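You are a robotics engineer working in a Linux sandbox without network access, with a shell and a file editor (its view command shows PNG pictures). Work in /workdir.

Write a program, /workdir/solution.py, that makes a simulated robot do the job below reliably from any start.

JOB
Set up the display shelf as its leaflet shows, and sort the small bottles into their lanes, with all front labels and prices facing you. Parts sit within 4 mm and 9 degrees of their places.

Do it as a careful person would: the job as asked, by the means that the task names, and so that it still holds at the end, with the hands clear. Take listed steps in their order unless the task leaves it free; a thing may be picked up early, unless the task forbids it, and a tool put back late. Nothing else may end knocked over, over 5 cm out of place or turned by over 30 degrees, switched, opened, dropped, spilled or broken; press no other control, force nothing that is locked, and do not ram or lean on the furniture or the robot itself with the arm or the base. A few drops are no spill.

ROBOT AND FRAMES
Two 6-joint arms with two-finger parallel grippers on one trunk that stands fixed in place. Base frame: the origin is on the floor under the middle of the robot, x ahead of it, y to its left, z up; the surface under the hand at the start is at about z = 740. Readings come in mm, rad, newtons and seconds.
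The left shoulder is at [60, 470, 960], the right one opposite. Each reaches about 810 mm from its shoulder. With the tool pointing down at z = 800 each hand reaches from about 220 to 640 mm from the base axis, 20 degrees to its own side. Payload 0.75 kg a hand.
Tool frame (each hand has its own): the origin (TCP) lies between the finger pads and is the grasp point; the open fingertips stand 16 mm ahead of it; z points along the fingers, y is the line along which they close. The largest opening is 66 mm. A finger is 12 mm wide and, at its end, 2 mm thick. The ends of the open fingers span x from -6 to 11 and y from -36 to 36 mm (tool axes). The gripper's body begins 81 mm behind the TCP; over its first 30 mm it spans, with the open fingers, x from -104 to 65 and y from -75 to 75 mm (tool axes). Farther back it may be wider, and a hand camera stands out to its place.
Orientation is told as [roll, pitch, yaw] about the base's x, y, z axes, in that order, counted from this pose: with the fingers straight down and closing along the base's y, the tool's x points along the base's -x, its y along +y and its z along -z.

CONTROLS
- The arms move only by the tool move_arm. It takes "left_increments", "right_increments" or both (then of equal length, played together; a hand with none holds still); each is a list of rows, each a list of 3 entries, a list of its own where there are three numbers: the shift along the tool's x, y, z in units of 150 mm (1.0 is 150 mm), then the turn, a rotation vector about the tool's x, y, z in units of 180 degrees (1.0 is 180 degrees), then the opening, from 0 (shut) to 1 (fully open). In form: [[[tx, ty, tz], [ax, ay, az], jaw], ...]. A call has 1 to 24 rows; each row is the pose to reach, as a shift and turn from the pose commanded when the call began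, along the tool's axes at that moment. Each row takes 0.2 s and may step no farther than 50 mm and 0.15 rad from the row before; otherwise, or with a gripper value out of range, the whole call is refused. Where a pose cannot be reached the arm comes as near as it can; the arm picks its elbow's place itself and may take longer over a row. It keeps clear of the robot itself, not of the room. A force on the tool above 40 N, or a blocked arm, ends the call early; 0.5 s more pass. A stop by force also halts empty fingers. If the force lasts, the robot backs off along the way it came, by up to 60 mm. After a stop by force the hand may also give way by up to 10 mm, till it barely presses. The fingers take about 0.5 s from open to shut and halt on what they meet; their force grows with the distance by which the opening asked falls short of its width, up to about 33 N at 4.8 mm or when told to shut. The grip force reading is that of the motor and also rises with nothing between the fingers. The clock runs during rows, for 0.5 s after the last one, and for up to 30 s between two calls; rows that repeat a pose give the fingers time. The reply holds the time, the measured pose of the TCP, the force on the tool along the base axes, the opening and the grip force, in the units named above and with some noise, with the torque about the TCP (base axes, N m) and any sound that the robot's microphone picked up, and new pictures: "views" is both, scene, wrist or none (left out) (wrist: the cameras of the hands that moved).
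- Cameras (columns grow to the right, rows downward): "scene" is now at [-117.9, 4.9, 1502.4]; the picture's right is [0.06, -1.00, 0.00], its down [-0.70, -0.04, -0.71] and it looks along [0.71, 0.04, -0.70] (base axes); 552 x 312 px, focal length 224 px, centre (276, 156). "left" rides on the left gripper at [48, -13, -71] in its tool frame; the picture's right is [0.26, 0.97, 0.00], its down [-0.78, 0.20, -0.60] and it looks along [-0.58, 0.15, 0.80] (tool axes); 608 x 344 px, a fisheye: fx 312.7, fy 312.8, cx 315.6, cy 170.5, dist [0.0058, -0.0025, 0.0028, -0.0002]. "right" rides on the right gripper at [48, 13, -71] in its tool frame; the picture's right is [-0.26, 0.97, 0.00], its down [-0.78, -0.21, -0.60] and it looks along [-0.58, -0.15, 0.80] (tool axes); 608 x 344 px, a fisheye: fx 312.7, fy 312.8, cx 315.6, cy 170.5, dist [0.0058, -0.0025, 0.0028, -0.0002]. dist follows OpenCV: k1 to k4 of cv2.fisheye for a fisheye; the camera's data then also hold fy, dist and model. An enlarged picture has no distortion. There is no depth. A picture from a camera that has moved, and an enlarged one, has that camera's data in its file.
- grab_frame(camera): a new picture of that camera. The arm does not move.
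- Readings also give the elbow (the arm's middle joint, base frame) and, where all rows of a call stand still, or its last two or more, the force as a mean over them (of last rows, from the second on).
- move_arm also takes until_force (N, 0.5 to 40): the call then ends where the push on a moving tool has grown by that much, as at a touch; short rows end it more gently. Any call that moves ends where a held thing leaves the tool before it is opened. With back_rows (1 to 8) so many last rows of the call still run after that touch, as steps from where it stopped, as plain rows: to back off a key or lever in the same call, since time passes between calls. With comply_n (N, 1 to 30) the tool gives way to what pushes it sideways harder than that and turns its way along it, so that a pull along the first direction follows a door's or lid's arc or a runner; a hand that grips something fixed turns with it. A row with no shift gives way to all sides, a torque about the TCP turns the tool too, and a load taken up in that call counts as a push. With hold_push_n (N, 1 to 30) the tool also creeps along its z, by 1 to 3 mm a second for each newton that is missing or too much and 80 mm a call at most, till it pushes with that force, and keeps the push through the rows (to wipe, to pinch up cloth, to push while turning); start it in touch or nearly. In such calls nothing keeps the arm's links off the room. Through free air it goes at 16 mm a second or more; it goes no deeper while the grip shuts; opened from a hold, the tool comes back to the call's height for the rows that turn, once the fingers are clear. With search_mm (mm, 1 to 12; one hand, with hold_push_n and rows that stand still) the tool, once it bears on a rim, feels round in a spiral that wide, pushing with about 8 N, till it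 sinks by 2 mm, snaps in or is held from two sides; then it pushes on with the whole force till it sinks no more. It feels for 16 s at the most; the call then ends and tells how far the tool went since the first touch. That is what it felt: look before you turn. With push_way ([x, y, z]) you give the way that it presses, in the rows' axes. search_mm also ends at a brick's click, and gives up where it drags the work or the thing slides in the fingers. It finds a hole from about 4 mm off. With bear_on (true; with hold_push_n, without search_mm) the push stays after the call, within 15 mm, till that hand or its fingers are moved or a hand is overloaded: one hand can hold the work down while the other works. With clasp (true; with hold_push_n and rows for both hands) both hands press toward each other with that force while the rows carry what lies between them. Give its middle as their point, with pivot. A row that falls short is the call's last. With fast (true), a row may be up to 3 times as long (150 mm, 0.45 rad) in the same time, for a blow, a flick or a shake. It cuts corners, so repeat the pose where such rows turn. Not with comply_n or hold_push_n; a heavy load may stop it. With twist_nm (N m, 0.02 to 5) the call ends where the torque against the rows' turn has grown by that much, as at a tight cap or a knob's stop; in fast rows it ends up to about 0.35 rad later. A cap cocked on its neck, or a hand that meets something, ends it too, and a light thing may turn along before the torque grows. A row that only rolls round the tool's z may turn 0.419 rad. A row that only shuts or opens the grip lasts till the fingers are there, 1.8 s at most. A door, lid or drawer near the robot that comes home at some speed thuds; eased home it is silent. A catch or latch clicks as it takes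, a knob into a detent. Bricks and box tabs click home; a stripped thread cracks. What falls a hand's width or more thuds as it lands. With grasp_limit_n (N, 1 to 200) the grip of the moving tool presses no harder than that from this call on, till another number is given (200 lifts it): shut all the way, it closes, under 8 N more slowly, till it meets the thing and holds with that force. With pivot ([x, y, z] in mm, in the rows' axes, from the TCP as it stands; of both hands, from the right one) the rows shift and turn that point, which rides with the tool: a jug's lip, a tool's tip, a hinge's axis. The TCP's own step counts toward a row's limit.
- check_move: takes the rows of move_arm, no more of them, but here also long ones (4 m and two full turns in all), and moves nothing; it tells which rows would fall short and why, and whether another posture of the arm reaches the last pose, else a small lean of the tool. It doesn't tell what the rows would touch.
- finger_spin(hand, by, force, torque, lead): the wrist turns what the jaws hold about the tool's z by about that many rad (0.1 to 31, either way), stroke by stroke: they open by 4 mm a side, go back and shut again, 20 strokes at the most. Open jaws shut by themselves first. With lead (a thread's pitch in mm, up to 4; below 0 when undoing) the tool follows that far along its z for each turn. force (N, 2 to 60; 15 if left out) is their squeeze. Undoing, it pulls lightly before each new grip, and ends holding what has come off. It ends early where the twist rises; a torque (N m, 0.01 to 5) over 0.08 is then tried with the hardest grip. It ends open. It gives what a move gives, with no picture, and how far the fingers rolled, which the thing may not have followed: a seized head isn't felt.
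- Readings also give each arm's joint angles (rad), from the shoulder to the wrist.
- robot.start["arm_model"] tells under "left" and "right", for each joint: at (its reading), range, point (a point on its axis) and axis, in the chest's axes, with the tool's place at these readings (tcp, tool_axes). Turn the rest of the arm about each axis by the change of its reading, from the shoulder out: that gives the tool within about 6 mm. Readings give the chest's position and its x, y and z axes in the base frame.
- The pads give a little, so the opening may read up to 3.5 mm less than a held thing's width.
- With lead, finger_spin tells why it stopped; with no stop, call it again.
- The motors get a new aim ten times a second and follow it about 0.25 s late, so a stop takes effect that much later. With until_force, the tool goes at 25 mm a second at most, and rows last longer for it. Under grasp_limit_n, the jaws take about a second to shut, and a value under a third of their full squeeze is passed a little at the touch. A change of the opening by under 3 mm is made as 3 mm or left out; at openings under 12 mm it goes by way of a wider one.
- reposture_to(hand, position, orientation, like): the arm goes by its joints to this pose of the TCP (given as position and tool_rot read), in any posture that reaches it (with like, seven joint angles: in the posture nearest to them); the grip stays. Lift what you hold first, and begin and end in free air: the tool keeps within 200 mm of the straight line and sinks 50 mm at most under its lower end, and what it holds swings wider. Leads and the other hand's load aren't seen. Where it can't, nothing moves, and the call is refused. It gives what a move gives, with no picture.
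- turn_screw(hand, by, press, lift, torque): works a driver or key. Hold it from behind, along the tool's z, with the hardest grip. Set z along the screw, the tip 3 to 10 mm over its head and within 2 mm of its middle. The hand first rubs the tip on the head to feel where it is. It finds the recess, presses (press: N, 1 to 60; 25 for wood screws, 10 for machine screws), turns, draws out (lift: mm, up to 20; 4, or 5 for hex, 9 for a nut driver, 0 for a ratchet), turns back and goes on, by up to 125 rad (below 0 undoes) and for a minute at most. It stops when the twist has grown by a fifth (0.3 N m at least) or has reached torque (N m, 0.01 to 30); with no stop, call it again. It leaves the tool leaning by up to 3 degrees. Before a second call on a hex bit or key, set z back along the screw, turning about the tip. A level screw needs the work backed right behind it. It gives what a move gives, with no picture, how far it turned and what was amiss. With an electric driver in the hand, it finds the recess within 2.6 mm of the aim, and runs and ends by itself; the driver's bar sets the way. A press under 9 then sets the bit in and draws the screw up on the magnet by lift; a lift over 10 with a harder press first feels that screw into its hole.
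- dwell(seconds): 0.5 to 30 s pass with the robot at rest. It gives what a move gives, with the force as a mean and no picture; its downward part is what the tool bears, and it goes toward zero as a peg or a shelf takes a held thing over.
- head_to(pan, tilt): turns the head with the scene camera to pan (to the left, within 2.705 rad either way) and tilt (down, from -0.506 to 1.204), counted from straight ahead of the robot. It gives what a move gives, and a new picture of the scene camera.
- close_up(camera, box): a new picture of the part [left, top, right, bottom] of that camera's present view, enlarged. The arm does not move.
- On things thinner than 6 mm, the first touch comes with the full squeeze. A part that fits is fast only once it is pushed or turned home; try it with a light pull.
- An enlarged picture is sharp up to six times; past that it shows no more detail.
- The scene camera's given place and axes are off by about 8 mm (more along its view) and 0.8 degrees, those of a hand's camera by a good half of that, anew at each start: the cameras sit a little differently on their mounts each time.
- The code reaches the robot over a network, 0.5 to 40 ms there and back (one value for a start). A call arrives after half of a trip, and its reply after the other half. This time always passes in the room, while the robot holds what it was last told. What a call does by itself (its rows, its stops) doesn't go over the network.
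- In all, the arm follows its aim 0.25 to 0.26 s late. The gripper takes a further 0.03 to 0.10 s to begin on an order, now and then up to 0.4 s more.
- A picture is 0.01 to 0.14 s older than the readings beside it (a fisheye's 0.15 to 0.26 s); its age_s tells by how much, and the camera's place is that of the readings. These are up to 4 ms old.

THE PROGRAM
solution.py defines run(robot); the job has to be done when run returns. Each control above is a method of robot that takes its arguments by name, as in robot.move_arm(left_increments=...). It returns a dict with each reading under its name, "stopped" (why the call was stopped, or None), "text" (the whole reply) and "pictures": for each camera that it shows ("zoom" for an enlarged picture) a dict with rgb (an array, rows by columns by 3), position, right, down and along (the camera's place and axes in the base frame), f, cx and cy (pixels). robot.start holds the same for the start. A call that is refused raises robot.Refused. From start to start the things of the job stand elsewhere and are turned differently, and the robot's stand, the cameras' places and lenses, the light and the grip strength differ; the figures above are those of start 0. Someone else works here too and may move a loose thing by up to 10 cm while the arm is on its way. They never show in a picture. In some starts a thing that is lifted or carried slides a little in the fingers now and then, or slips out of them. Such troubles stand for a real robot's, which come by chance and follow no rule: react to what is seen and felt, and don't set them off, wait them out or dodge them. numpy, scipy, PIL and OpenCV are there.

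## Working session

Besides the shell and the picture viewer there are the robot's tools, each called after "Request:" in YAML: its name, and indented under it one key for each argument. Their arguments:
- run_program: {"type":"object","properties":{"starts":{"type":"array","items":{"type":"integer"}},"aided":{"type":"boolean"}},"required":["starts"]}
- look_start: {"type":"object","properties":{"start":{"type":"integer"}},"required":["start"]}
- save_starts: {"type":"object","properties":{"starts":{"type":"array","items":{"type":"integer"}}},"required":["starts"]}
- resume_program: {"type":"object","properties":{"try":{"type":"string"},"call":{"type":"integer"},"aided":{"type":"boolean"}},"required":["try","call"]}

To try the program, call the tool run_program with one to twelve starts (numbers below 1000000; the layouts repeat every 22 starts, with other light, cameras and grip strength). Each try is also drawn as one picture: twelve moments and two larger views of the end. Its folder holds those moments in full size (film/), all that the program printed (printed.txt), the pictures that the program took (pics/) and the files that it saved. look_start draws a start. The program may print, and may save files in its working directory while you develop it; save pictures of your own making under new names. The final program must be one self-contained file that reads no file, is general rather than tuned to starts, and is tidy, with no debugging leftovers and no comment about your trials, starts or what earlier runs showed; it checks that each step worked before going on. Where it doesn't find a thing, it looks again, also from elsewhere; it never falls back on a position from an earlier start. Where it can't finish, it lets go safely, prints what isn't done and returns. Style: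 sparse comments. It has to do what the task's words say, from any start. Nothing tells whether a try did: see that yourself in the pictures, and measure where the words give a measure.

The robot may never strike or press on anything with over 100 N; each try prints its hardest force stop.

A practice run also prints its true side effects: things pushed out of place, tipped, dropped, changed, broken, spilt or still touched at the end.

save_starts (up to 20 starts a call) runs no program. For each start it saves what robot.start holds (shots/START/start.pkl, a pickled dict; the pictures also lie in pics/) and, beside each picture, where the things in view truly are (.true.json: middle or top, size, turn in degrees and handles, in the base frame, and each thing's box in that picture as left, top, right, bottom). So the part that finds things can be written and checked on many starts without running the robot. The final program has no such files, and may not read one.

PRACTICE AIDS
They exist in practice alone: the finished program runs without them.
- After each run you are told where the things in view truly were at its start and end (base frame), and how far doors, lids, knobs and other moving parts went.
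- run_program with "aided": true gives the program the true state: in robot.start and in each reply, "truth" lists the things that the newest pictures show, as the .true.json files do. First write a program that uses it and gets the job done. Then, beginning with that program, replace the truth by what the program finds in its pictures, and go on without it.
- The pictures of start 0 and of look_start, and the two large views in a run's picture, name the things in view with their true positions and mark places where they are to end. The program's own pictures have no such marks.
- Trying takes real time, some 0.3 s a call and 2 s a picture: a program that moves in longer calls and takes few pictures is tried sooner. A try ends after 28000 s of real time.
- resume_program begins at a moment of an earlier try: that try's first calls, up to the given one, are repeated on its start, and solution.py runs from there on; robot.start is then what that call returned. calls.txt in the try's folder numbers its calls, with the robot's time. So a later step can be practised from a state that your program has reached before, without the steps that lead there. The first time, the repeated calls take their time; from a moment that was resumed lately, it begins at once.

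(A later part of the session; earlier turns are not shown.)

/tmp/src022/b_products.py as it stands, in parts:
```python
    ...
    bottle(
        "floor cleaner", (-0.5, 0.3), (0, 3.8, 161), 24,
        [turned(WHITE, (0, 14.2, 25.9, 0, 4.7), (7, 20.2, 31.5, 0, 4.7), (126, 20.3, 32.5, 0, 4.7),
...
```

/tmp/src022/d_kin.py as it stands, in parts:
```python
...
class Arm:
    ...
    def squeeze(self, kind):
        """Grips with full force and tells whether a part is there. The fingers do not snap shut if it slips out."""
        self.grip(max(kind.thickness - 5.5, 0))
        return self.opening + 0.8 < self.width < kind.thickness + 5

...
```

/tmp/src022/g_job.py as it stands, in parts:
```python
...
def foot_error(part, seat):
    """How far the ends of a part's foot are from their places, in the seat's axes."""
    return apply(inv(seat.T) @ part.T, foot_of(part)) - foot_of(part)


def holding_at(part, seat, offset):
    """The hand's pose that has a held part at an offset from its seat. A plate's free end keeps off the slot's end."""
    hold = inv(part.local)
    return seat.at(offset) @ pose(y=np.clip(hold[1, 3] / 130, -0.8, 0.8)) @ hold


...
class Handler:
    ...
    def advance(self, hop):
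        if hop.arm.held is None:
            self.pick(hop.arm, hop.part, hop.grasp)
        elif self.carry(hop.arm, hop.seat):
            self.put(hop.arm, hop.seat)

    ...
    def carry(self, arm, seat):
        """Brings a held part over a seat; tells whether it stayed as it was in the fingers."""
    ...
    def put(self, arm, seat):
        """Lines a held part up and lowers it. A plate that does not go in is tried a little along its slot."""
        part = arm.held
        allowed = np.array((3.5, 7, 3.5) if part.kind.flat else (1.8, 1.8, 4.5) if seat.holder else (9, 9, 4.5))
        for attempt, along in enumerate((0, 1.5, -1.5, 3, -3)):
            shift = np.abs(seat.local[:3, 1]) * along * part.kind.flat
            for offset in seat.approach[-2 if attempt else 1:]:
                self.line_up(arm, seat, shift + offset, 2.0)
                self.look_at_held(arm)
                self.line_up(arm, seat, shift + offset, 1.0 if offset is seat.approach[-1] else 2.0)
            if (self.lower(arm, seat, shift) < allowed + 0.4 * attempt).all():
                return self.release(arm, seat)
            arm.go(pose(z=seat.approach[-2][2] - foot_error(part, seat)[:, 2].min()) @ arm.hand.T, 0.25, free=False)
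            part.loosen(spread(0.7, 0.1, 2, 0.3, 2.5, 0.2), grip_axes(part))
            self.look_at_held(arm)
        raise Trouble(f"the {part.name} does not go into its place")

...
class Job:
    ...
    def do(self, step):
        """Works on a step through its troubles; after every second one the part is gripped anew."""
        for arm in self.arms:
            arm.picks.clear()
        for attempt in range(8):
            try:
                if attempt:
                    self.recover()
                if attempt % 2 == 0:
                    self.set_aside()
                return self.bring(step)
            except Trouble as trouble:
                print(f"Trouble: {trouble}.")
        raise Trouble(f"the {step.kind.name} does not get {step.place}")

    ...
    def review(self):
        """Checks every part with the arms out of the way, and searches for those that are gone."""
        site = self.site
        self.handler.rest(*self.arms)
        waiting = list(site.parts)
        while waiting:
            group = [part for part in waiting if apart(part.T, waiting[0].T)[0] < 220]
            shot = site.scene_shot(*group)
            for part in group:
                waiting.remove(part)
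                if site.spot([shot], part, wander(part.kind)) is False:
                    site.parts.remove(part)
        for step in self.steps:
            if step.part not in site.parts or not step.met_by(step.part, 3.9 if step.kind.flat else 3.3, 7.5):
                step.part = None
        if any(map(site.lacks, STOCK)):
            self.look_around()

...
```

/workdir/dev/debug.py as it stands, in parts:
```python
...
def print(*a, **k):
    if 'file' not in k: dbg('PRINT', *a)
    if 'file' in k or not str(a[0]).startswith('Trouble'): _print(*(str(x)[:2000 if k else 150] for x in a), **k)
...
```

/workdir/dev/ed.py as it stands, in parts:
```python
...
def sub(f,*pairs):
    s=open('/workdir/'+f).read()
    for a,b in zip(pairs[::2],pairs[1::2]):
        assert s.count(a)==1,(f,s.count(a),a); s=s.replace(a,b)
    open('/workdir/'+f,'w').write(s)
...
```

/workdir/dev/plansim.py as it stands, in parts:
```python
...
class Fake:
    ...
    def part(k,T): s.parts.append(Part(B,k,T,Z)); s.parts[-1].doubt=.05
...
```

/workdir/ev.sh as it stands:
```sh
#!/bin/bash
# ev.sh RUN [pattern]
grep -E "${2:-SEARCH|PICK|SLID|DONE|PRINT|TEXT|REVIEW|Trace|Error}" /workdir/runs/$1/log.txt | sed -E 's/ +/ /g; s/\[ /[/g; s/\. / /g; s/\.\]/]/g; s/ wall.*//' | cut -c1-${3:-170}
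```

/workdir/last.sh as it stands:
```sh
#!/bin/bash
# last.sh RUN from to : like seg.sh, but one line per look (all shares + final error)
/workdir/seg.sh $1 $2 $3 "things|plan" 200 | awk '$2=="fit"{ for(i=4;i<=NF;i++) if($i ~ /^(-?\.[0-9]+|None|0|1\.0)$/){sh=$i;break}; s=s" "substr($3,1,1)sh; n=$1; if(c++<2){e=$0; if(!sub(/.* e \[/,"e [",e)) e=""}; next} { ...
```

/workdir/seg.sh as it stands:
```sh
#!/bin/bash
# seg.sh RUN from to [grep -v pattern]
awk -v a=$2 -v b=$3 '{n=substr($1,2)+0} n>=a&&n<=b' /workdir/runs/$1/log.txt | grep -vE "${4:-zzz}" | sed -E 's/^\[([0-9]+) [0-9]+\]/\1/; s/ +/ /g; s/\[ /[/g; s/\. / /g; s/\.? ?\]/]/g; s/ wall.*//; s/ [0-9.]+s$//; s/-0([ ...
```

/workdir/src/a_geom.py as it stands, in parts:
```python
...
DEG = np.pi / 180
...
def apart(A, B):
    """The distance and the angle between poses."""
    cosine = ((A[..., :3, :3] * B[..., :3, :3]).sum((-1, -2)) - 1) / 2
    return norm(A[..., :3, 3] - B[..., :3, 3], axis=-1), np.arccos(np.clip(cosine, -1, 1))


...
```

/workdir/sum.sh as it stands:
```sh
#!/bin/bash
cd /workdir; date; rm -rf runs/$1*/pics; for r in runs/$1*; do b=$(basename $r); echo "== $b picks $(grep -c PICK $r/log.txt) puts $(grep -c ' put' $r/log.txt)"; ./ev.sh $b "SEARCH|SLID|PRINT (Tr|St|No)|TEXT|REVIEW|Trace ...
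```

Request:
run_program:
  starts: [165,168,177,181,194,206]
  aided: true

```text
start 165: the program ran to its end; ended at 1333 s after 1093 calls; force stops 0; side effects: none; picture: runs/022_start165/film.png
truly, at the start (base frame, mm): lane divider middle [322.0, 429.0, 775.0], turned -113.0 degrees; lane divider middle [354.0, 416.0, 775.0], turned -113.0 degrees; lane divider middle [385.0, 403.0, 775.0], turned -113.0 degrees; front guard middle [655.0, 121.0, 768.0], turned -89.0 degrees; toilet cleaner ticket middle [381.0, -244.0, 771.0], turned -74.0 degrees; bathroom cleaner ticket middle [309.0, -165.0, 771.0], turned -74.0 degrees; bleach ticket middle [335.0, -257.0, 771.0], turned -74.0 degrees; floor cleaner ticket middle [355.0, -151.0, 771.0], turned -74.0 degrees; small bleach bottle middle [529.0, 548.0, 837.0], turned 46.0 degrees; small toilet cleaner bottle middle [523.0, 461.0, 829.0], turned -86.0 degrees; small floor cleaner bottle middle [517.0, 372.0, 829.0], turned 78.0 degrees; small bathroom cleaner bottle middle [607.0, 543.0, 829.0], turned -108.0 degrees; small toilet cleaner bottle middle [601.0, 454.0, 829.0], turned 101.0 degrees; small bleach bottle middle [595.0, 367.0, 837.0], turned -164.0 degrees; small bathroom cleaner bottle middle [528.0, -141.0, 829.0], turned 93.0 degrees; small floor cleaner bottle middle [524.0, -229.0, 829.0], turned -103.0 degrees
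truly, at the end (base frame, mm): lane divider middle [496.0, 193.0, 783.0], turned 180.0 degrees; lane divider middle [495.0, 115.0, 783.0], turned 0.0 degrees; lane divider middle [495.0, 37.0, 783.0], turned 0.0 degrees; front guard middle [408.0, 115.0, 776.0], turned -90.0 degrees; toilet cleaner ticket middle [383.0, 232.0, 779.0], turned -90.0 degrees; bathroom cleaner ticket middle [383.0, 153.0, 779.0], turned -90.0 degrees; bleach ticket middle [383.0, 76.0, 779.0], turned -90.0 degrees; floor cleaner ticket middle [383.0, -2.0, 779.0], turned -90.0 degrees; small bleach bottle middle [542.0, 76.0, 849.0], turned -84.0 degrees; small toilet cleaner bottle middle [543.0, 233.0, 841.0], turned -88.0 degrees; small floor cleaner bottle middle [447.0, -3.0, 842.0], turned -90.0 degrees; small bathroom cleaner bottle middle [543.0, 154.0, 841.0], turned -90.0 degrees; small toilet cleaner bottle middle [494.0, 231.0, 841.0], turned -89.0 degrees; small bleach bottle middle [496.0, 75.0, 849.0], turned -90.0 degrees; small bathroom cleaner bottle middle [446.0, 153.0, 841.0], turned -91.0 degrees; small floor cleaner bottle middle [545.0, -2.0, 842.0], turned -90.0 degrees
The display is set up.

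start 168: the program ran to its end; ended at 1331 s after 1109 calls; force stops 0; side effects: none; picture: runs/022_start168/film.png
truly, at the start (base frame, mm): lane divider middle [351.0, 356.0, 775.0], turned -81.0 degrees; lane divider middle [384.0, 362.0, 775.0], turned -81.0 degrees; lane divider middle [418.0, 367.0, 775.0], turned -81.0 degrees; front guard middle [640.0, 60.0, 768.0], turned -86.0 degrees; toilet cleaner ticket middle [425.0, -313.0, 771.0], turned -108.0 degrees; bathroom cleaner ticket middle [410.0, -207.0, 771.0], turned -108.0 degrees; bleach ticket middle [379.0, -298.0, 771.0], turned -108.0 degrees; floor cleaner ticket middle [455.0, -222.0, 771.0], turned -108.0 degrees; small bleach bottle middle [523.0, 494.0, 837.0], turned 61.0 degrees; small toilet cleaner bottle middle [540.0, 409.0, 829.0], turned -71.0 degrees; small floor cleaner bottle middle [558.0, 321.0, 829.0], turned 93.0 degrees; small bathroom cleaner bottle middle [599.0, 509.0, 829.0], turned -93.0 degrees; small toilet cleaner bottle middle [617.0, 422.0, 829.0], turned 116.0 degrees; small bleach bottle middle [634.0, 337.0, 837.0], turned -149.0 degrees; small bathroom cleaner bottle middle [555.0, -188.0, 829.0], turned 97.0 degrees; small floor cleaner bottle middle [557.0, -275.0, 829.0], turned -99.0 degrees
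truly, at the end (base frame, mm): lane divider middle [495.0, 65.0, 783.0], turned -180.0 degrees; lane divider middle [495.0, 143.0, 783.0], turned -180.0 degrees; lane divider middle [495.0, -13.0, 783.0], turned 0.0 degrees; front guard middle [408.0, 64.0, 776.0], turned -90.0 degrees; toilet cleaner ticket middle [383.0, 182.0, 779.0], turned -90.0 degrees; bathroom cleaner ticket middle [383.0, 104.0, 779.0], turned -90.0 degrees; bleach ticket middle [383.0, 27.0, 779.0], turned -90.0 degrees; floor cleaner ticket middle [383.0, -51.0, 779.0], turned -90.0 degrees; small bleach bottle middle [543.0, 25.0, 849.0], turned -89.0 degrees; small toilet cleaner bottle middle [543.0, 183.0, 841.0], turned -87.0 degrees; small floor cleaner bottle middle [448.0, -53.0, 842.0], turned -88.0 degrees; small bathroom cleaner bottle middle [543.0, 102.0, 841.0], turned -90.0 degrees; small toilet cleaner bottle middle [494.0, 183.0, 841.0], turned -89.0 degrees; small bleach bottle middle [495.0, 25.0, 849.0], turned -89.0 degrees; small bathroom cleaner bottle middle [447.0, 104.0, 841.0], turned -91.0 degrees; small floor cleaner bottle middle [545.0, -52.0, 842.0], turned -90.0 degrees
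The display is set up.

start 177: the program ran to its end; ended at 1376 s after 1133 calls; force stops 0; side effects: none; picture: runs/022_start177/film.png
truly, at the start (base frame, mm): lane divider middle [267.0, 258.0, 775.0], turned -91.0 degrees; lane divider middle [301.0, 258.0, 775.0], turned -91.0 degrees; lane divider middle [335.0, 257.0, 775.0], turned -91.0 degrees; front guard middle [644.0, 61.0, 768.0], turned -94.0 degrees; toilet cleaner ticket middle [410.0, -286.0, 771.0], turned -104.0 degrees; bathroom cleaner ticket middle [386.0, -181.0, 771.0], turned -104.0 degrees; bleach ticket middle [363.0, -274.0, 771.0], turned -104.0 degrees; floor cleaner ticket middle [433.0, -193.0, 771.0], turned -104.0 degrees; small bleach bottle middle [524.0, 525.0, 837.0], turned 49.0 degrees; small toilet cleaner bottle middle [523.0, 438.0, 829.0], turned -83.0 degrees; small floor cleaner bottle middle [523.0, 348.0, 829.0], turned 81.0 degrees; small bathroom cleaner bottle middle [602.0, 524.0, 829.0], turned -105.0 degrees; small toilet cleaner bottle middle [602.0, 435.0, 829.0], turned 104.0 degrees; small bleach bottle middle [601.0, 348.0, 837.0], turned -161.0 degrees; small bathroom cleaner bottle middle [547.0, -196.0, 829.0], turned 97.0 degrees; small floor cleaner bottle middle [548.0, -283.0, 829.0], turned -99.0 degrees
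truly, at the end (base frame, mm): lane divider middle [496.0, -13.0, 783.0], turned 0.0 degrees; lane divider middle [496.0, 143.0, 783.0], turned 0.0 degrees; lane divider middle [495.0, 65.0, 783.0], turned 180.0 degrees; front guard middle [408.0, 66.0, 776.0], turned -90.0 degrees; toilet cleaner ticket middle [383.0, 182.0, 779.0], turned -90.0 degrees; bathroom cleaner ticket middle [383.0, 105.0, 779.0], turned -90.0 degrees; bleach ticket middle [383.0, 26.0, 779.0], turned -90.0 degrees; floor cleaner ticket middle [383.0, -52.0, 779.0], turned -90.0 degrees; small bleach bottle middle [447.0, 26.0, 849.0], turned -90.0 degrees; small toilet cleaner bottle middle [543.0, 182.0, 841.0], turned -87.0 degrees; small floor cleaner bottle middle [448.0, -52.0, 842.0], turned -89.0 degrees; small bathroom cleaner bottle middle [541.0, 103.0, 841.0], turned -90.0 degrees; small toilet cleaner bottle middle [493.0, 182.0, 841.0], turned -90.0 degrees; small bleach bottle middle [497.0, 26.0, 849.0], turned -90.0 degrees; small bathroom cleaner bottle middle [446.0, 104.0, 841.0], turned -91.0 degrees; small floor cleaner bottle middle [544.0, -51.0, 842.0], turned -89.0 degrees
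The display is set up.

start 181: the program ran to its end; ended at 1390 s after 1131 calls; force stops 0; side effects: none; picture: runs/022_start181/film.png
truly, at the start (base frame, mm): lane divider middle [262.0, 341.0, 775.0], turned -87.0 degrees; lane divider middle [296.0, 342.0, 775.0], turned -87.0 degrees; lane divider middle [330.0, 344.0, 775.0], turned -87.0 degrees; front guard middle [643.0, 139.0, 768.0], turned -95.0 degrees; toilet cleaner ticket middle [396.0, -203.0, 771.0], turned -57.0 degrees; bathroom cleaner ticket middle [304.0, -148.0, 771.0], turned -57.0 degrees; bleach ticket middle [356.0, -229.0, 771.0], turned -57.0 degrees; floor cleaner ticket middle [345.0, -122.0, 771.0], turned -57.0 degrees; small bleach bottle middle [542.0, 573.0, 837.0], turned 42.0 degrees; small toilet cleaner bottle middle [529.0, 487.0, 829.0], turned -90.0 degrees; small floor cleaner bottle middle [517.0, 399.0, 829.0], turned 74.0 degrees; small bathroom cleaner bottle middle [619.0, 562.0, 829.0], turned -112.0 degrees; small toilet cleaner bottle middle [607.0, 474.0, 829.0], turned 97.0 degrees; small bleach bottle middle [594.0, 388.0, 837.0], turned -168.0 degrees; small bathroom cleaner bottle middle [527.0, -129.0, 829.0], turned 98.0 degrees; small floor cleaner bottle middle [530.0, -217.0, 829.0], turned -98.0 degrees
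truly, at the end (base frame, mm): lane divider middle [496.0, 193.0, 783.0], turned 0.0 degrees; lane divider middle [495.0, 114.0, 783.0], turned 180.0 degrees; lane divider middle [496.0, 37.0, 783.0], turned 180.0 degrees; front guard middle [408.0, 115.0, 776.0], turned -90.0 degrees; toilet cleaner ticket middle [383.0, 231.0, 779.0], turned -90.0 degrees; bathroom cleaner ticket middle [383.0, 153.0, 779.0], turned -90.0 degrees; bleach ticket middle [383.0, 77.0, 779.0], turned -90.0 degrees; floor cleaner ticket middle [383.0, -2.0, 779.0], turned -90.0 degrees; small bleach bottle middle [544.0, 75.0, 849.0], turned -91.0 degrees; small toilet cleaner bottle middle [542.0, 233.0, 841.0], turned -86.0 degrees; small floor cleaner bottle middle [447.0, -2.0, 842.0], turned -90.0 degrees; small bathroom cleaner bottle middle [542.0, 154.0, 841.0], turned -91.0 degrees; small toilet cleaner bottle middle [494.0, 232.0, 841.0], turned -90.0 degrees; small bleach bottle middle [495.0, 75.0, 849.0], turned -90.0 degrees; small bathroom cleaner bottle middle [447.0, 153.0, 841.0], turned -90.0 degrees; small floor cleaner bottle middle [496.0, -1.0, 842.0], turned -88.0 degrees
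The display is set up.

start 194: the program ran to its end; ended at 1453 s after 1236 calls; force stops 0; side effects: none; picture: runs/022_start194/film.png
truly, at the start (base frame, mm): lane divider middle [405.0, 449.0, 775.0], turned -116.0 degrees; lane divider middle [436.0, 435.0, 775.0], turned -116.0 degrees; lane divider middle [466.0, 420.0, 775.0], turned -116.0 degrees; front guard middle [692.0, 133.0, 768.0], turned -87.0 degrees; toilet cleaner ticket middle [457.0, -238.0, 771.0], turned -79.0 degrees; bathroom cleaner ticket middle [392.0, -153.0, 771.0], turned -79.0 degrees; bleach ticket middle [410.0, -247.0, 771.0], turned -79.0 degrees; floor cleaner ticket middle [439.0, -144.0, 771.0], turned -79.0 degrees; small bleach bottle middle [605.0, 563.0, 837.0], turned 50.0 degrees; small toilet cleaner bottle middle [604.0, 477.0, 829.0], turned -82.0 degrees; small floor cleaner bottle middle [604.0, 387.0, 829.0], turned 82.0 degrees; small bathroom cleaner bottle middle [683.0, 563.0, 829.0], turned -104.0 degrees; small toilet cleaner bottle middle [683.0, 474.0, 829.0], turned 105.0 degrees; small bleach bottle middle [682.0, 387.0, 837.0], turned -160.0 degrees; small bathroom cleaner bottle middle [579.0, -134.0, 829.0], turned 101.0 degrees; small floor cleaner bottle middle [587.0, -221.0, 829.0], turned -95.0 degrees
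truly, at the end (base frame, mm): lane divider middle [545.0, 193.0, 783.0], turned 0.0 degrees; lane divider middle [546.0, 115.0, 783.0], turned 0.0 degrees; lane divider middle [546.0, 37.0, 783.0], turned 0.0 degrees; front guard middle [458.0, 114.0, 776.0], turned -90.0 degrees; toilet cleaner ticket middle [433.0, 231.0, 779.0], turned -90.0 degrees; bathroom cleaner ticket middle [433.0, 153.0, 779.0], turned -90.0 degrees; bleach ticket middle [433.0, 77.0, 779.0], turned -90.0 degrees; floor cleaner ticket middle [433.0, -1.0, 779.0], turned -90.0 degrees; small bleach bottle middle [594.0, 75.0, 849.0], turned -90.0 degrees; small toilet cleaner bottle middle [592.0, 232.0, 841.0], turned -88.0 degrees; small floor cleaner bottle middle [498.0, -2.0, 842.0], turned -89.0 degrees; small bathroom cleaner bottle middle [596.0, 153.0, 841.0], turned -90.0 degrees; small toilet cleaner bottle middle [496.0, 231.0, 841.0], turned -88.0 degrees; small bleach bottle middle [546.0, 75.0, 849.0], turned -89.0 degrees; small bathroom cleaner bottle middle [545.0, 154.0, 841.0], turned -91.0 degrees; small floor cleaner bottle middle [595.0, -2.0, 842.0], turned -89.0 degrees
The display is set up.

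start 206: the program ran to its end; ended at 1334 s after 1129 calls; force stops 0; side effects: none; picture: runs/022_start206/film.png
truly, at the start (base frame, mm): lane divider middle [393.0, 337.0, 775.0], turned -87.0 degrees; lane divider middle [427.0, 339.0, 775.0], turned -87.0 degrees; lane divider middle [461.0, 341.0, 775.0], turned -87.0 degrees; front guard middle [633.0, 15.0, 768.0], turned -92.0 degrees; toilet cleaner ticket middle [315.0, -300.0, 771.0], turned -87.0 degrees; bathroom cleaner ticket middle [262.0, -207.0, 771.0], turned -87.0 degrees; bleach ticket middle [267.0, -303.0, 771.0], turned -87.0 degrees; floor cleaner ticket middle [310.0, -205.0, 771.0], turned -87.0 degrees; small bleach bottle middle [544.0, 442.0, 837.0], turned 48.0 degrees; small toilet cleaner bottle middle [541.0, 355.0, 829.0], turned -84.0 degrees; small floor cleaner bottle middle [538.0, 266.0, 829.0], turned 80.0 degrees; small bathroom cleaner bottle middle [622.0, 439.0, 829.0], turned -106.0 degrees; small toilet cleaner bottle middle [619.0, 350.0, 829.0], turned 103.0 degrees; small bleach bottle middle [616.0, 264.0, 837.0], turned -162.0 degrees; small bathroom cleaner bottle middle [539.0, -236.0, 829.0], turned 101.0 degrees; small floor cleaner bottle middle [546.0, -324.0, 829.0], turned -95.0 degrees
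truly, at the end (base frame, mm): lane divider middle [495.0, -63.0, 783.0], turned 0.0 degrees; lane divider middle [495.0, 15.0, 783.0], turned -180.0 degrees; lane divider middle [494.0, 93.0, 783.0], turned -180.0 degrees; front guard middle [408.0, 15.0, 776.0], turned -90.0 degrees; toilet cleaner ticket middle [383.0, 133.0, 779.0], turned -90.0 degrees; bathroom cleaner ticket middle [383.0, 54.0, 779.0], turned -90.0 degrees; bleach ticket middle [383.0, -24.0, 779.0], turned -90.0 degrees; floor cleaner ticket middle [383.0, -102.0, 779.0], turned -90.0 degrees; small bleach bottle middle [447.0, -26.0, 849.0], turned -87.0 degrees; small toilet cleaner bottle middle [543.0, 133.0, 841.0], turned -87.0 degrees; small floor cleaner bottle middle [447.0, -101.0, 842.0], turned -88.0 degrees; small bathroom cleaner bottle middle [542.0, 54.0, 841.0], turned -90.0 degrees; small toilet cleaner bottle middle [494.0, 132.0, 841.0], turned -90.0 degrees; small bleach bottle middle [496.0, -25.0, 849.0], turned -89.0 degrees; small bathroom cleaner bottle middle [449.0, 55.0, 841.0], turned -91.0 degrees; small floor cleaner bottle middle [545.0, -102.0, 842.0], turned -90.0 degrees
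The display is set up.
```

```bash
cd /workdir; ./sum.sh 022 | cut -c1-170
```

```text
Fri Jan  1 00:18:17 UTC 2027
== 022_start165 picks 26 puts 24
[45 13] SEARCH 10011 True 7 set() [0 1 2 3]
[81 113] SLID [0.1 1.7 -2.5 4 -0 -0 ]
[355 443] SLID [0 -2.3 -1.8 -4 0 0.1]
[544 670] SLID [-1.9 2.2 -8.2 0.4 0.5 -1 ]
[557 684] SLID [-2.4 3.6 0.1 1.5 0.8 -0.9]
[664 823] TEXT stopped in row 8 (right hand): the held thing left the tool; the commanded pose is now the measured one ["right joints allow a turn about the tool's z of: 
[665 824] PRINT Trouble: the right arm stopped: stopped in row 8 (right hand): the held thing left the tool; the commanded pose is now the measured one.
[681 834] SEARCH 10679 True 7 set() [0 1 2 3]
[681 834] REVIEW 0.6/0 0.5/0 1.0/0 0.5/1 1.1/1 0.7/0 0.2/0 0.4/0 0.5/0 0.8/2 2.5/1 0.6/0 None None None None None None None None
[703 868] SLID [-0.1 0.7 -4.7 0.4 -0.1 0.2]
[764 942] TEXT stopped in row 8 (left hand): the held thing left the tool; the commanded pose is now the measured one ["left joints allow a turn about the tool's z of: [3
[765 943] PRINT Trouble: the left arm stopped: stopped in row 8 (left hand): the held thing left the tool; the commanded pose is now the measured one.
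[781 954] SEARCH 10779 True 7 set() [0 1 2 3]
[781 954] REVIEW 0.6/0 0.6/0 1.1/0 0.5/1 0.9/1 0.7/0 0.2/0 0.4/1 0.4/1 0.8/2 2.5/1 0.6/0 0.5/0 None None None None None None None
[866 1069] SLID [-3 2.7 -1.9 0.9 0.9 6 ]
[1060 1297] SLID [-1.6 4 -0.5 1.5 0.8 -0.2]
[1093 1331] REVIEW 0.6/0 0.8/0 1.7/0 0.5/1 0.7/1 0.7/0 0.2/0 0.3/1 0.9/1 0.9/2 2.5/1 0.6/0 0.4/0 0.7/0 0.2/4 1.5/0 1.0/2 2.3/1 0.5/0 1.1/0
== 022_start168 picks 26 puts 25
[45 11] SEARCH 10011 True 7 set() [0 1 2 3]
[85 111] SLID [0.1 2.4 -5 4.5 0.1 0.2]
[776 945] SLID [0.3 0 -0.2 -0.1 -0.3 9 ]
[779 951] SLID [-0 0.2 0.4 0.1 -0.1 107.9]
[887 1084] SLID [-4.2 -1.9 0 -0.6 1.3 -0.1]
[1109 1330] REVIEW 3.0/1 0.4/0 0.2/0 0.6/0 0.4/1 1.0/1 0.7/0 0.6/0 1.0/2 0.9/2 2.3/1 2.3/0 2.2/0 0.9/1 0.7/1 1.5/0 0.5/0 1.8/1 2.4/0 1.2/2
== 022_start177 picks 28 puts 25
[47 11] SEARCH 10011 True 7 set() [0 1 2 3]
[150 193] SLID [-0.1 -2 -2 -3.7 -0 0 ]
[222 276] SLID [-0.4 0.3 -4 0 -0 0.1]
[261 324] SLID [0.1 -0.1 -7.8 -0.6 0.1 -0.1]
[269 332] SLID [1 -0.4 5.9 -0.1 -0.9 -0 ]
[608 743] SLID [-0.9 4.1 0 1.6 0.3 -0.1]
[623 769] TEXT stopped in row 8 (right hand): the held thing left the tool; the commanded pose is now the measured one ["right joints allow a turn about the tool's z of: 
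[624 770] PRINT Trouble: the right arm stopped: stopped in row 8 (right hand): the held thing left the tool; the commanded pose is now the measured one.
[640 779] SEARCH 10638 True 7 set() [0 1 2 3]
[640 779] REVIEW 1.2/0 0.6/0 0.7/0 0.7/0 1.2/0 0.7/1 0.3/1 0.2/0 0.9/1 1.3/2 2.2/1 1.3/0 None None None None None None None None
[647 795] TEXT stopped in row 7 (right hand): the held thing left the tool; the commanded pose is now the measured one ["right joints allow a turn about the tool's z of: 
[648 795] PRINT Trouble: the right arm stopped: stopped in row 7 (right hand): the held thing left the tool; the commanded pose is now the measured one.
[664 805] SEARCH 10662 True 7 set() [0 1 2 3]
[664 805] REVIEW 1.2/0 0.6/0 0.7/0 0.8/1 1.1/0 0.7/1 0.3/1 0.3/0 0.6/1 1.3/2 2.2/1 1.4/0 None None None None None None None None
[745 908] TEXT stopped in row 7 (left hand): the held thing left the tool; the commanded pose is now the measured one ["left joints allow a turn about the tool's z of: [1
[746 909] PRINT Trouble: the left arm stopped: stopped in row 7 (left hand): the held thing left the tool; the commanded pose is now the measured one.
[762 919] SEARCH 10760 True 7 set() [0 1 2 3]
[762 919] REVIEW 1.2/0 1.0/0 0.7/0 0.9/1 0.9/0 0.7/1 0.3/1 0.3/0 0.5/1 1.3/2 2.2/2 1.4/0 0.7/0 None None None None None None None
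[871 1071] SLID [-0.9 -1 -4.5 -0.3 0.3 -3 ]
[932 1138] SLID [-3.8 2.4 0 0.8 1.2 1.6]
[1133 1374] REVIEW 1.2/0 1.3/0 0.6/0 0.9/1 0.9/1 0.7/1 0.6/1 0.9/1 0.6/1 1.7/2 2.2/2 1.3/0 1.6/0 0.5/0 1.1/2 1.9/1 0.6/1 2.3/0 1.2/0 0.7/1
== 022_start181 picks 27 puts 24
[47 13] SEARCH 10011 True 7 set() [0 1 2 3]
[117 147] SLID [-0.3 -2.1 -2.3 -3.2 0.1 0.4]
[258 326] SLID [-0.3 0.2 -4.1 0 0 0.2]
[559 713] SLID [-2.2 3.4 0 1.4 0.9 -0.4]
[603 771] SLID [-2 3.5 0.1 1.3 0.8 -0.1]
[887 1120] TEXT stopped in row 8 (right hand): the held thing left the tool; the commanded pose is now the measured one ["right joints allow a turn about the tool's z of:
[888 1120] PRINT Trouble: the right arm stopped: stopped in row 8 (right hand): the held thing left the tool; the commanded pose is now the measured one.
[903 1130] SEARCH 10901 True 7 set() [0 1 2 3]
[903 1130] REVIEW 1.5/0 0.8/0 0.9/0 0.4/1 1.8/1 1.6/0 0.6/0 0.4/0 0.5/1 0.5/3 0.8/3 0.2/1 1.6/0 1.6/0 2.1/2 1.1/1 2.1/1 None None None
[1021 1263] TEXT stopped in row 4 (right hand): the held thing left the tool; the commanded pose is now the measured one ["right joints allow a turn about the tool's z of
[1022 1264] PRINT Trouble: the right arm stopped: stopped in row 4 (right hand): the held thing left the tool; the commanded pose is now the measured one.
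[1036 1274] SEARCH 11034 True 7 set() [0 1 2 3]
[1036 1274] REVIEW 1.6/0 0.9/0 1.1/0 0.4/1 1.7/1 1.6/0 0.6/0 0.4/0 0.4/1 0.5/3 0.7/3 0.2/1 1.5/0 1.6/0 2.1/2 1.0/1 2.1/1 2.2/0 None None
[1131 1390] REVIEW 1.8/0 0.9/0 1.1/1 0.4/1 1.7/1 1.5/0 0.5/1 0.4/0 0.4/1 0.4/2 0.6/3 0.2/0 1.5/0 1.6/0 2.1/2 1.0/1 2.1/1 2.2/0 1.7/0 0.2/2
== 022_start194 picks 28 puts 27
[47 13] SEARCH 10011 True 7 set() [0 1 2 3]
[248 302] SLID [-0.1 -0.2 -4.6 -0.1 0.2 -0.1]
[696 844] SLID [-4.9 0 -0.1 0 1.9 -0 ]
[734 884] SLID [-3.4 3.6 -0 1.4 1.2 0.1]
[891 1078] SLID [0.3 -0.2 0 -0.1 -0.1 -2.9]
[1011 1210] SLID [-1.4 -0.7 -0.1 -0.2 0.4 -2.9]
[1236 1453] REVIEW 2.1/1 2.4/1 0.9/0 0.7/1 0.7/1 0.9/0 0.4/1 0.4/0 2.2/0 0.8/0 1.6/1 2.1/1 0.8/2 1.4/0 1.1/1 1.5/1 2.2/2 2.2/0 1.3/0 1.0/0
== 022_start206 picks 24 puts 24
[45 13] SEARCH 10011 True 7 set() [0 1 2 3]
[162 192] SLID [-1.3 -2.8 1.7 -4.6 0.9 -0.5]
[165 194] SLID [-0.9 2.3 -3.4 2.9 0 -0.9]
[336 394] SLID [-0.4 0.2 -5.1 0.1 -0.1 0.1]
[348 408] SLID [0.3 -0.1 4.7 -0.6 0.1 -0.2]
[752 905] SLID [-4.2 0.2 0.2 0.1 1.6 -0.2]
[865 1045] SLID [0.1 -0.1 0 -0 -0 3.1]
[1129 1333] REVIEW 2.1/0 0.7/0 0.1/0 0.3/1 0.9/1 0.2/0 0.2/0 0.2/0 0.6/2 0.6/1 0.8/1 0.6/1 0.8/1 1.7/1 2.2/1 1.7/2 1.8/1 1.9/2 1.6/0 0.8/1
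```

```bash
cd /workdir; ./last.sh 022_start181 1008 1026 130 | tail -22; echo; ./last.sh 022_start165 540 556 130; echo;  ./last.sh 022_start165 862 892 130 | grep -v " go "
```

```text
1009 s.8 r.95 s.81 r.97 e [-7.1 -8.9 .1] yaw -1 tilt 0/0
1009 DONE floor [2.3 -1.8 0 .1 .1 -.3] e [-7.1 -8.9 .1] yaw -1 tilt 0/0
1009 PICK right floor [490 -13 757 0 0 -1] tool z [.78, .2, -.59] x [-.57, -.14, -.81] at [-3 3 168] room .31
1010 go right [485 -12 986] err [-.7 .4 .4] [.1 0 .2] w 47.7 
1011 go right [485 -11 980] err [.7 -.2 -2.3] [.2 0 -.4] w 47.7 
1012 go right [487 -10 973] err [.1 .6 1.2] [0 0 -.1] w 47.7 
1012 go right [487 -10 973] err [.1 .6 1.2] [0 0 -.1] w 47.7 
1013 go right [487 -10 958] err [-.9 .5 -1.1] [.4 .2 -.1] w 47.7 
1015 s.69 r.87 s.7 r.88 e [-7.3 -8.7 .2] yaw -1 tilt 0/0
1016 go right [487 -10 925] err [.3 -.9 -.6] [-.1 -.1 0] w 47.7 
1017 grip right 18.5 23.1 17.2 shift [.2 .2 .1 .1 .1 -.2]
1018 go right [487 -11 954] err [-.1 -.4 0] [-.1 0 .2] w 23.1 F[2.2, 2.1, -8.6]
1020 s.73 r.74 s.7 r.74 e [-7.3 -9.2 -.3] yaw -2 tilt 1/0
1020 CARRY right floor [487 -11 757 0 0 0]
1021 TEXT stopped in row 4 (right hand): the held thing left the tool; the commanded pose is now the measured one ["right joints a
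1022 PRINT Trouble: the right arm stopped: stopped in row 4 (right hand): the held thing left the tool; the commanded pose is now 
1023 grip right 18.5 18.6 .2 shift [.1 .8 .1 -.2 0 -.1]
1024 grip right 48 47.7 .1 shift [.2 -.4 -.1 .1 .1 0]
1025 go right [488 -10 1053] err [-.9 0 1] [0 .1 -.1] w 47.7 
1026 go right [487 -10 1069] err [-.3 .5 1.2] [.3 -.3 -.1] w 47.7 

540 go left [302 -50 884] err [-.2 -1.2 -1.6] [.3 .2 .2] w 48.3 
541 grip left 18.5 23.9 22.2 shift [.3 .2 .3 -.1 .1 .4]
542 go left [301 -51 912] err [-.3 .3 -5.3] [.5 .1 -.2] w 23.9 F[2.3, -2.6, -6.6]
544 s.66 l.63 s.69 l.7 s.68 l.7 
544 SLID [-1.9 2.2 -8.2 .4 .5 -1]
544 CARRY left toilet [448 226 757 0 0 0]
545 go left [301 -51 982] err [-.4 -.1 -1.3] [-.2 -.1 0] w 23.9 
547 s.77 l.69 s.77 l.69 
548 go left [421 228 982] err [1.3 .7 3.1] [-.3 -.5 .4] w 23.8 
550 s.66 l.62 s.67 l.61 s.67 l.62 
550 put
551 go left [441 238 974] err [-.5 -1.1 1.4] [-.3 .1 -.2] w 23.8 
552 go left [441 238 974] err [-.3 -.1 -1.3] [-.2 -.1 -.1] w 23.8 
554 s.66 l.61 s.66 l.63 s.67 l.62 
555 go left [442 238 927] err [-.2 -1 1.9] [0 -.4 -.4] w 23.8 

866 s.87 l.8 s.87 l.81 e [2.7 -4.8 .4] yaw -5 tilt 1/0
866 label 6 doubt 4
866 label 0 doubt 6
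866 SLID [-3 2.7 -1.9 .9 .9 6]
866 release [-.6 .2 -.1 -.6 .2 -.1] [.4 .3 5.7]
868 grip left 49.5 49.2 .1 shift [-.1 0 -.1 0 0 0]
871 s.86 l.86 s.86 l.89 e [2.4 -5.3 .6] yaw 0 tilt 0/0
871 label -2 doubt 4
871 label 0 doubt 6
871 DONE bleach [-.4 .1 0 0 .1 4.4] e [2.4 -5.3 .6] yaw -2 tilt 0/0
871 PICK left bleach [597 362 744 0 0 -74] tool z [.01, -.47, -.88] x [-.02, .88, -.47] at [0 0 182] room .24
876 s.93 l.85 s.91 l.83 e [2.1 -5.5 .2] yaw -1 tilt 0/0
876 label 2 doubt 4
876 label 0 doubt 4
878 grip left 20.0 25.1 21.5 shift [.4 -.2 -.2 .2 -.3 .1]
881 s.89 l.83 s.89 l.83 e [1.7 -5.5 .3] yaw -1 tilt 1/1
881 label 0 doubt 4
881 label 0 doubt 4
881 CARRY left bleach [497 71 757 0 0 0]
884 s.9 l.81 s.9 l.81 e [1.9 -5.8 .1] yaw -1 tilt 1/1
884 label 0 doubt 4
884 label 0 doubt 4
887 s.83 l.84 s.83 l.84 e [2.2 -5.7 .5] yaw 0 tilt 1/1
887 label 0 doubt 4
887 label 0 doubt 4
890 s.83 l.77 s.83 l.78 e [1.7 -5.1 .9] yaw -1 tilt 0/0
890 label -2 doubt 4
890 label 1 doubt 4
890 put
```

```bash
cd /workdir/dev; python3 - <<'EOF'
from ed import *
sub('src/d_kin.py','kind.thickness - 5.5','kind.thickness - 6')
sub('src/b_products.py','(0, 3.8, 161), 24,','(0, 3.8, 161), 23.5,')
sub('src/g_job.py',
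'''def holding_at(''','''def hangs_over(part, seat):
    return np.abs(foot_error(part, seat)[:, :2]).max() < 8 and apart(part.T, seat.T)[1] < 12 * DEG


def holding_at(''',
'elif self.carry(hop.arm, hop.seat):','elif hangs_over(hop.part, hop.seat) or self.carry(hop.arm, hop.seat):',
'''        for attempt, along in enumerate(''','''        way_in = seat.approach[1:][-2 if hangs_over(part, seat) else 0:]
        for attempt, along in enumerate(''',
'for offset in seat.approach[-2 if attempt else 1:]:','for offset in seat.approach[-2:] if attempt else way_in:',
'3.9 if step.kind.flat else 3.3','5 if step.kind.flat else 3.3',
'''        except Trouble as trouble:
            print(f"Stopped''','''        except (Trouble, robot.Refused, np.linalg.LinAlgError) as trouble:
            print(f"Stopped''')
EOF
cd ..; ./build.sh dev/debug.py; rm -rf /tmp/src023; cp -r src /tmp/src023; grep -n '.\{121,\}' src/*.py
```

```text
2045 solution.py
```

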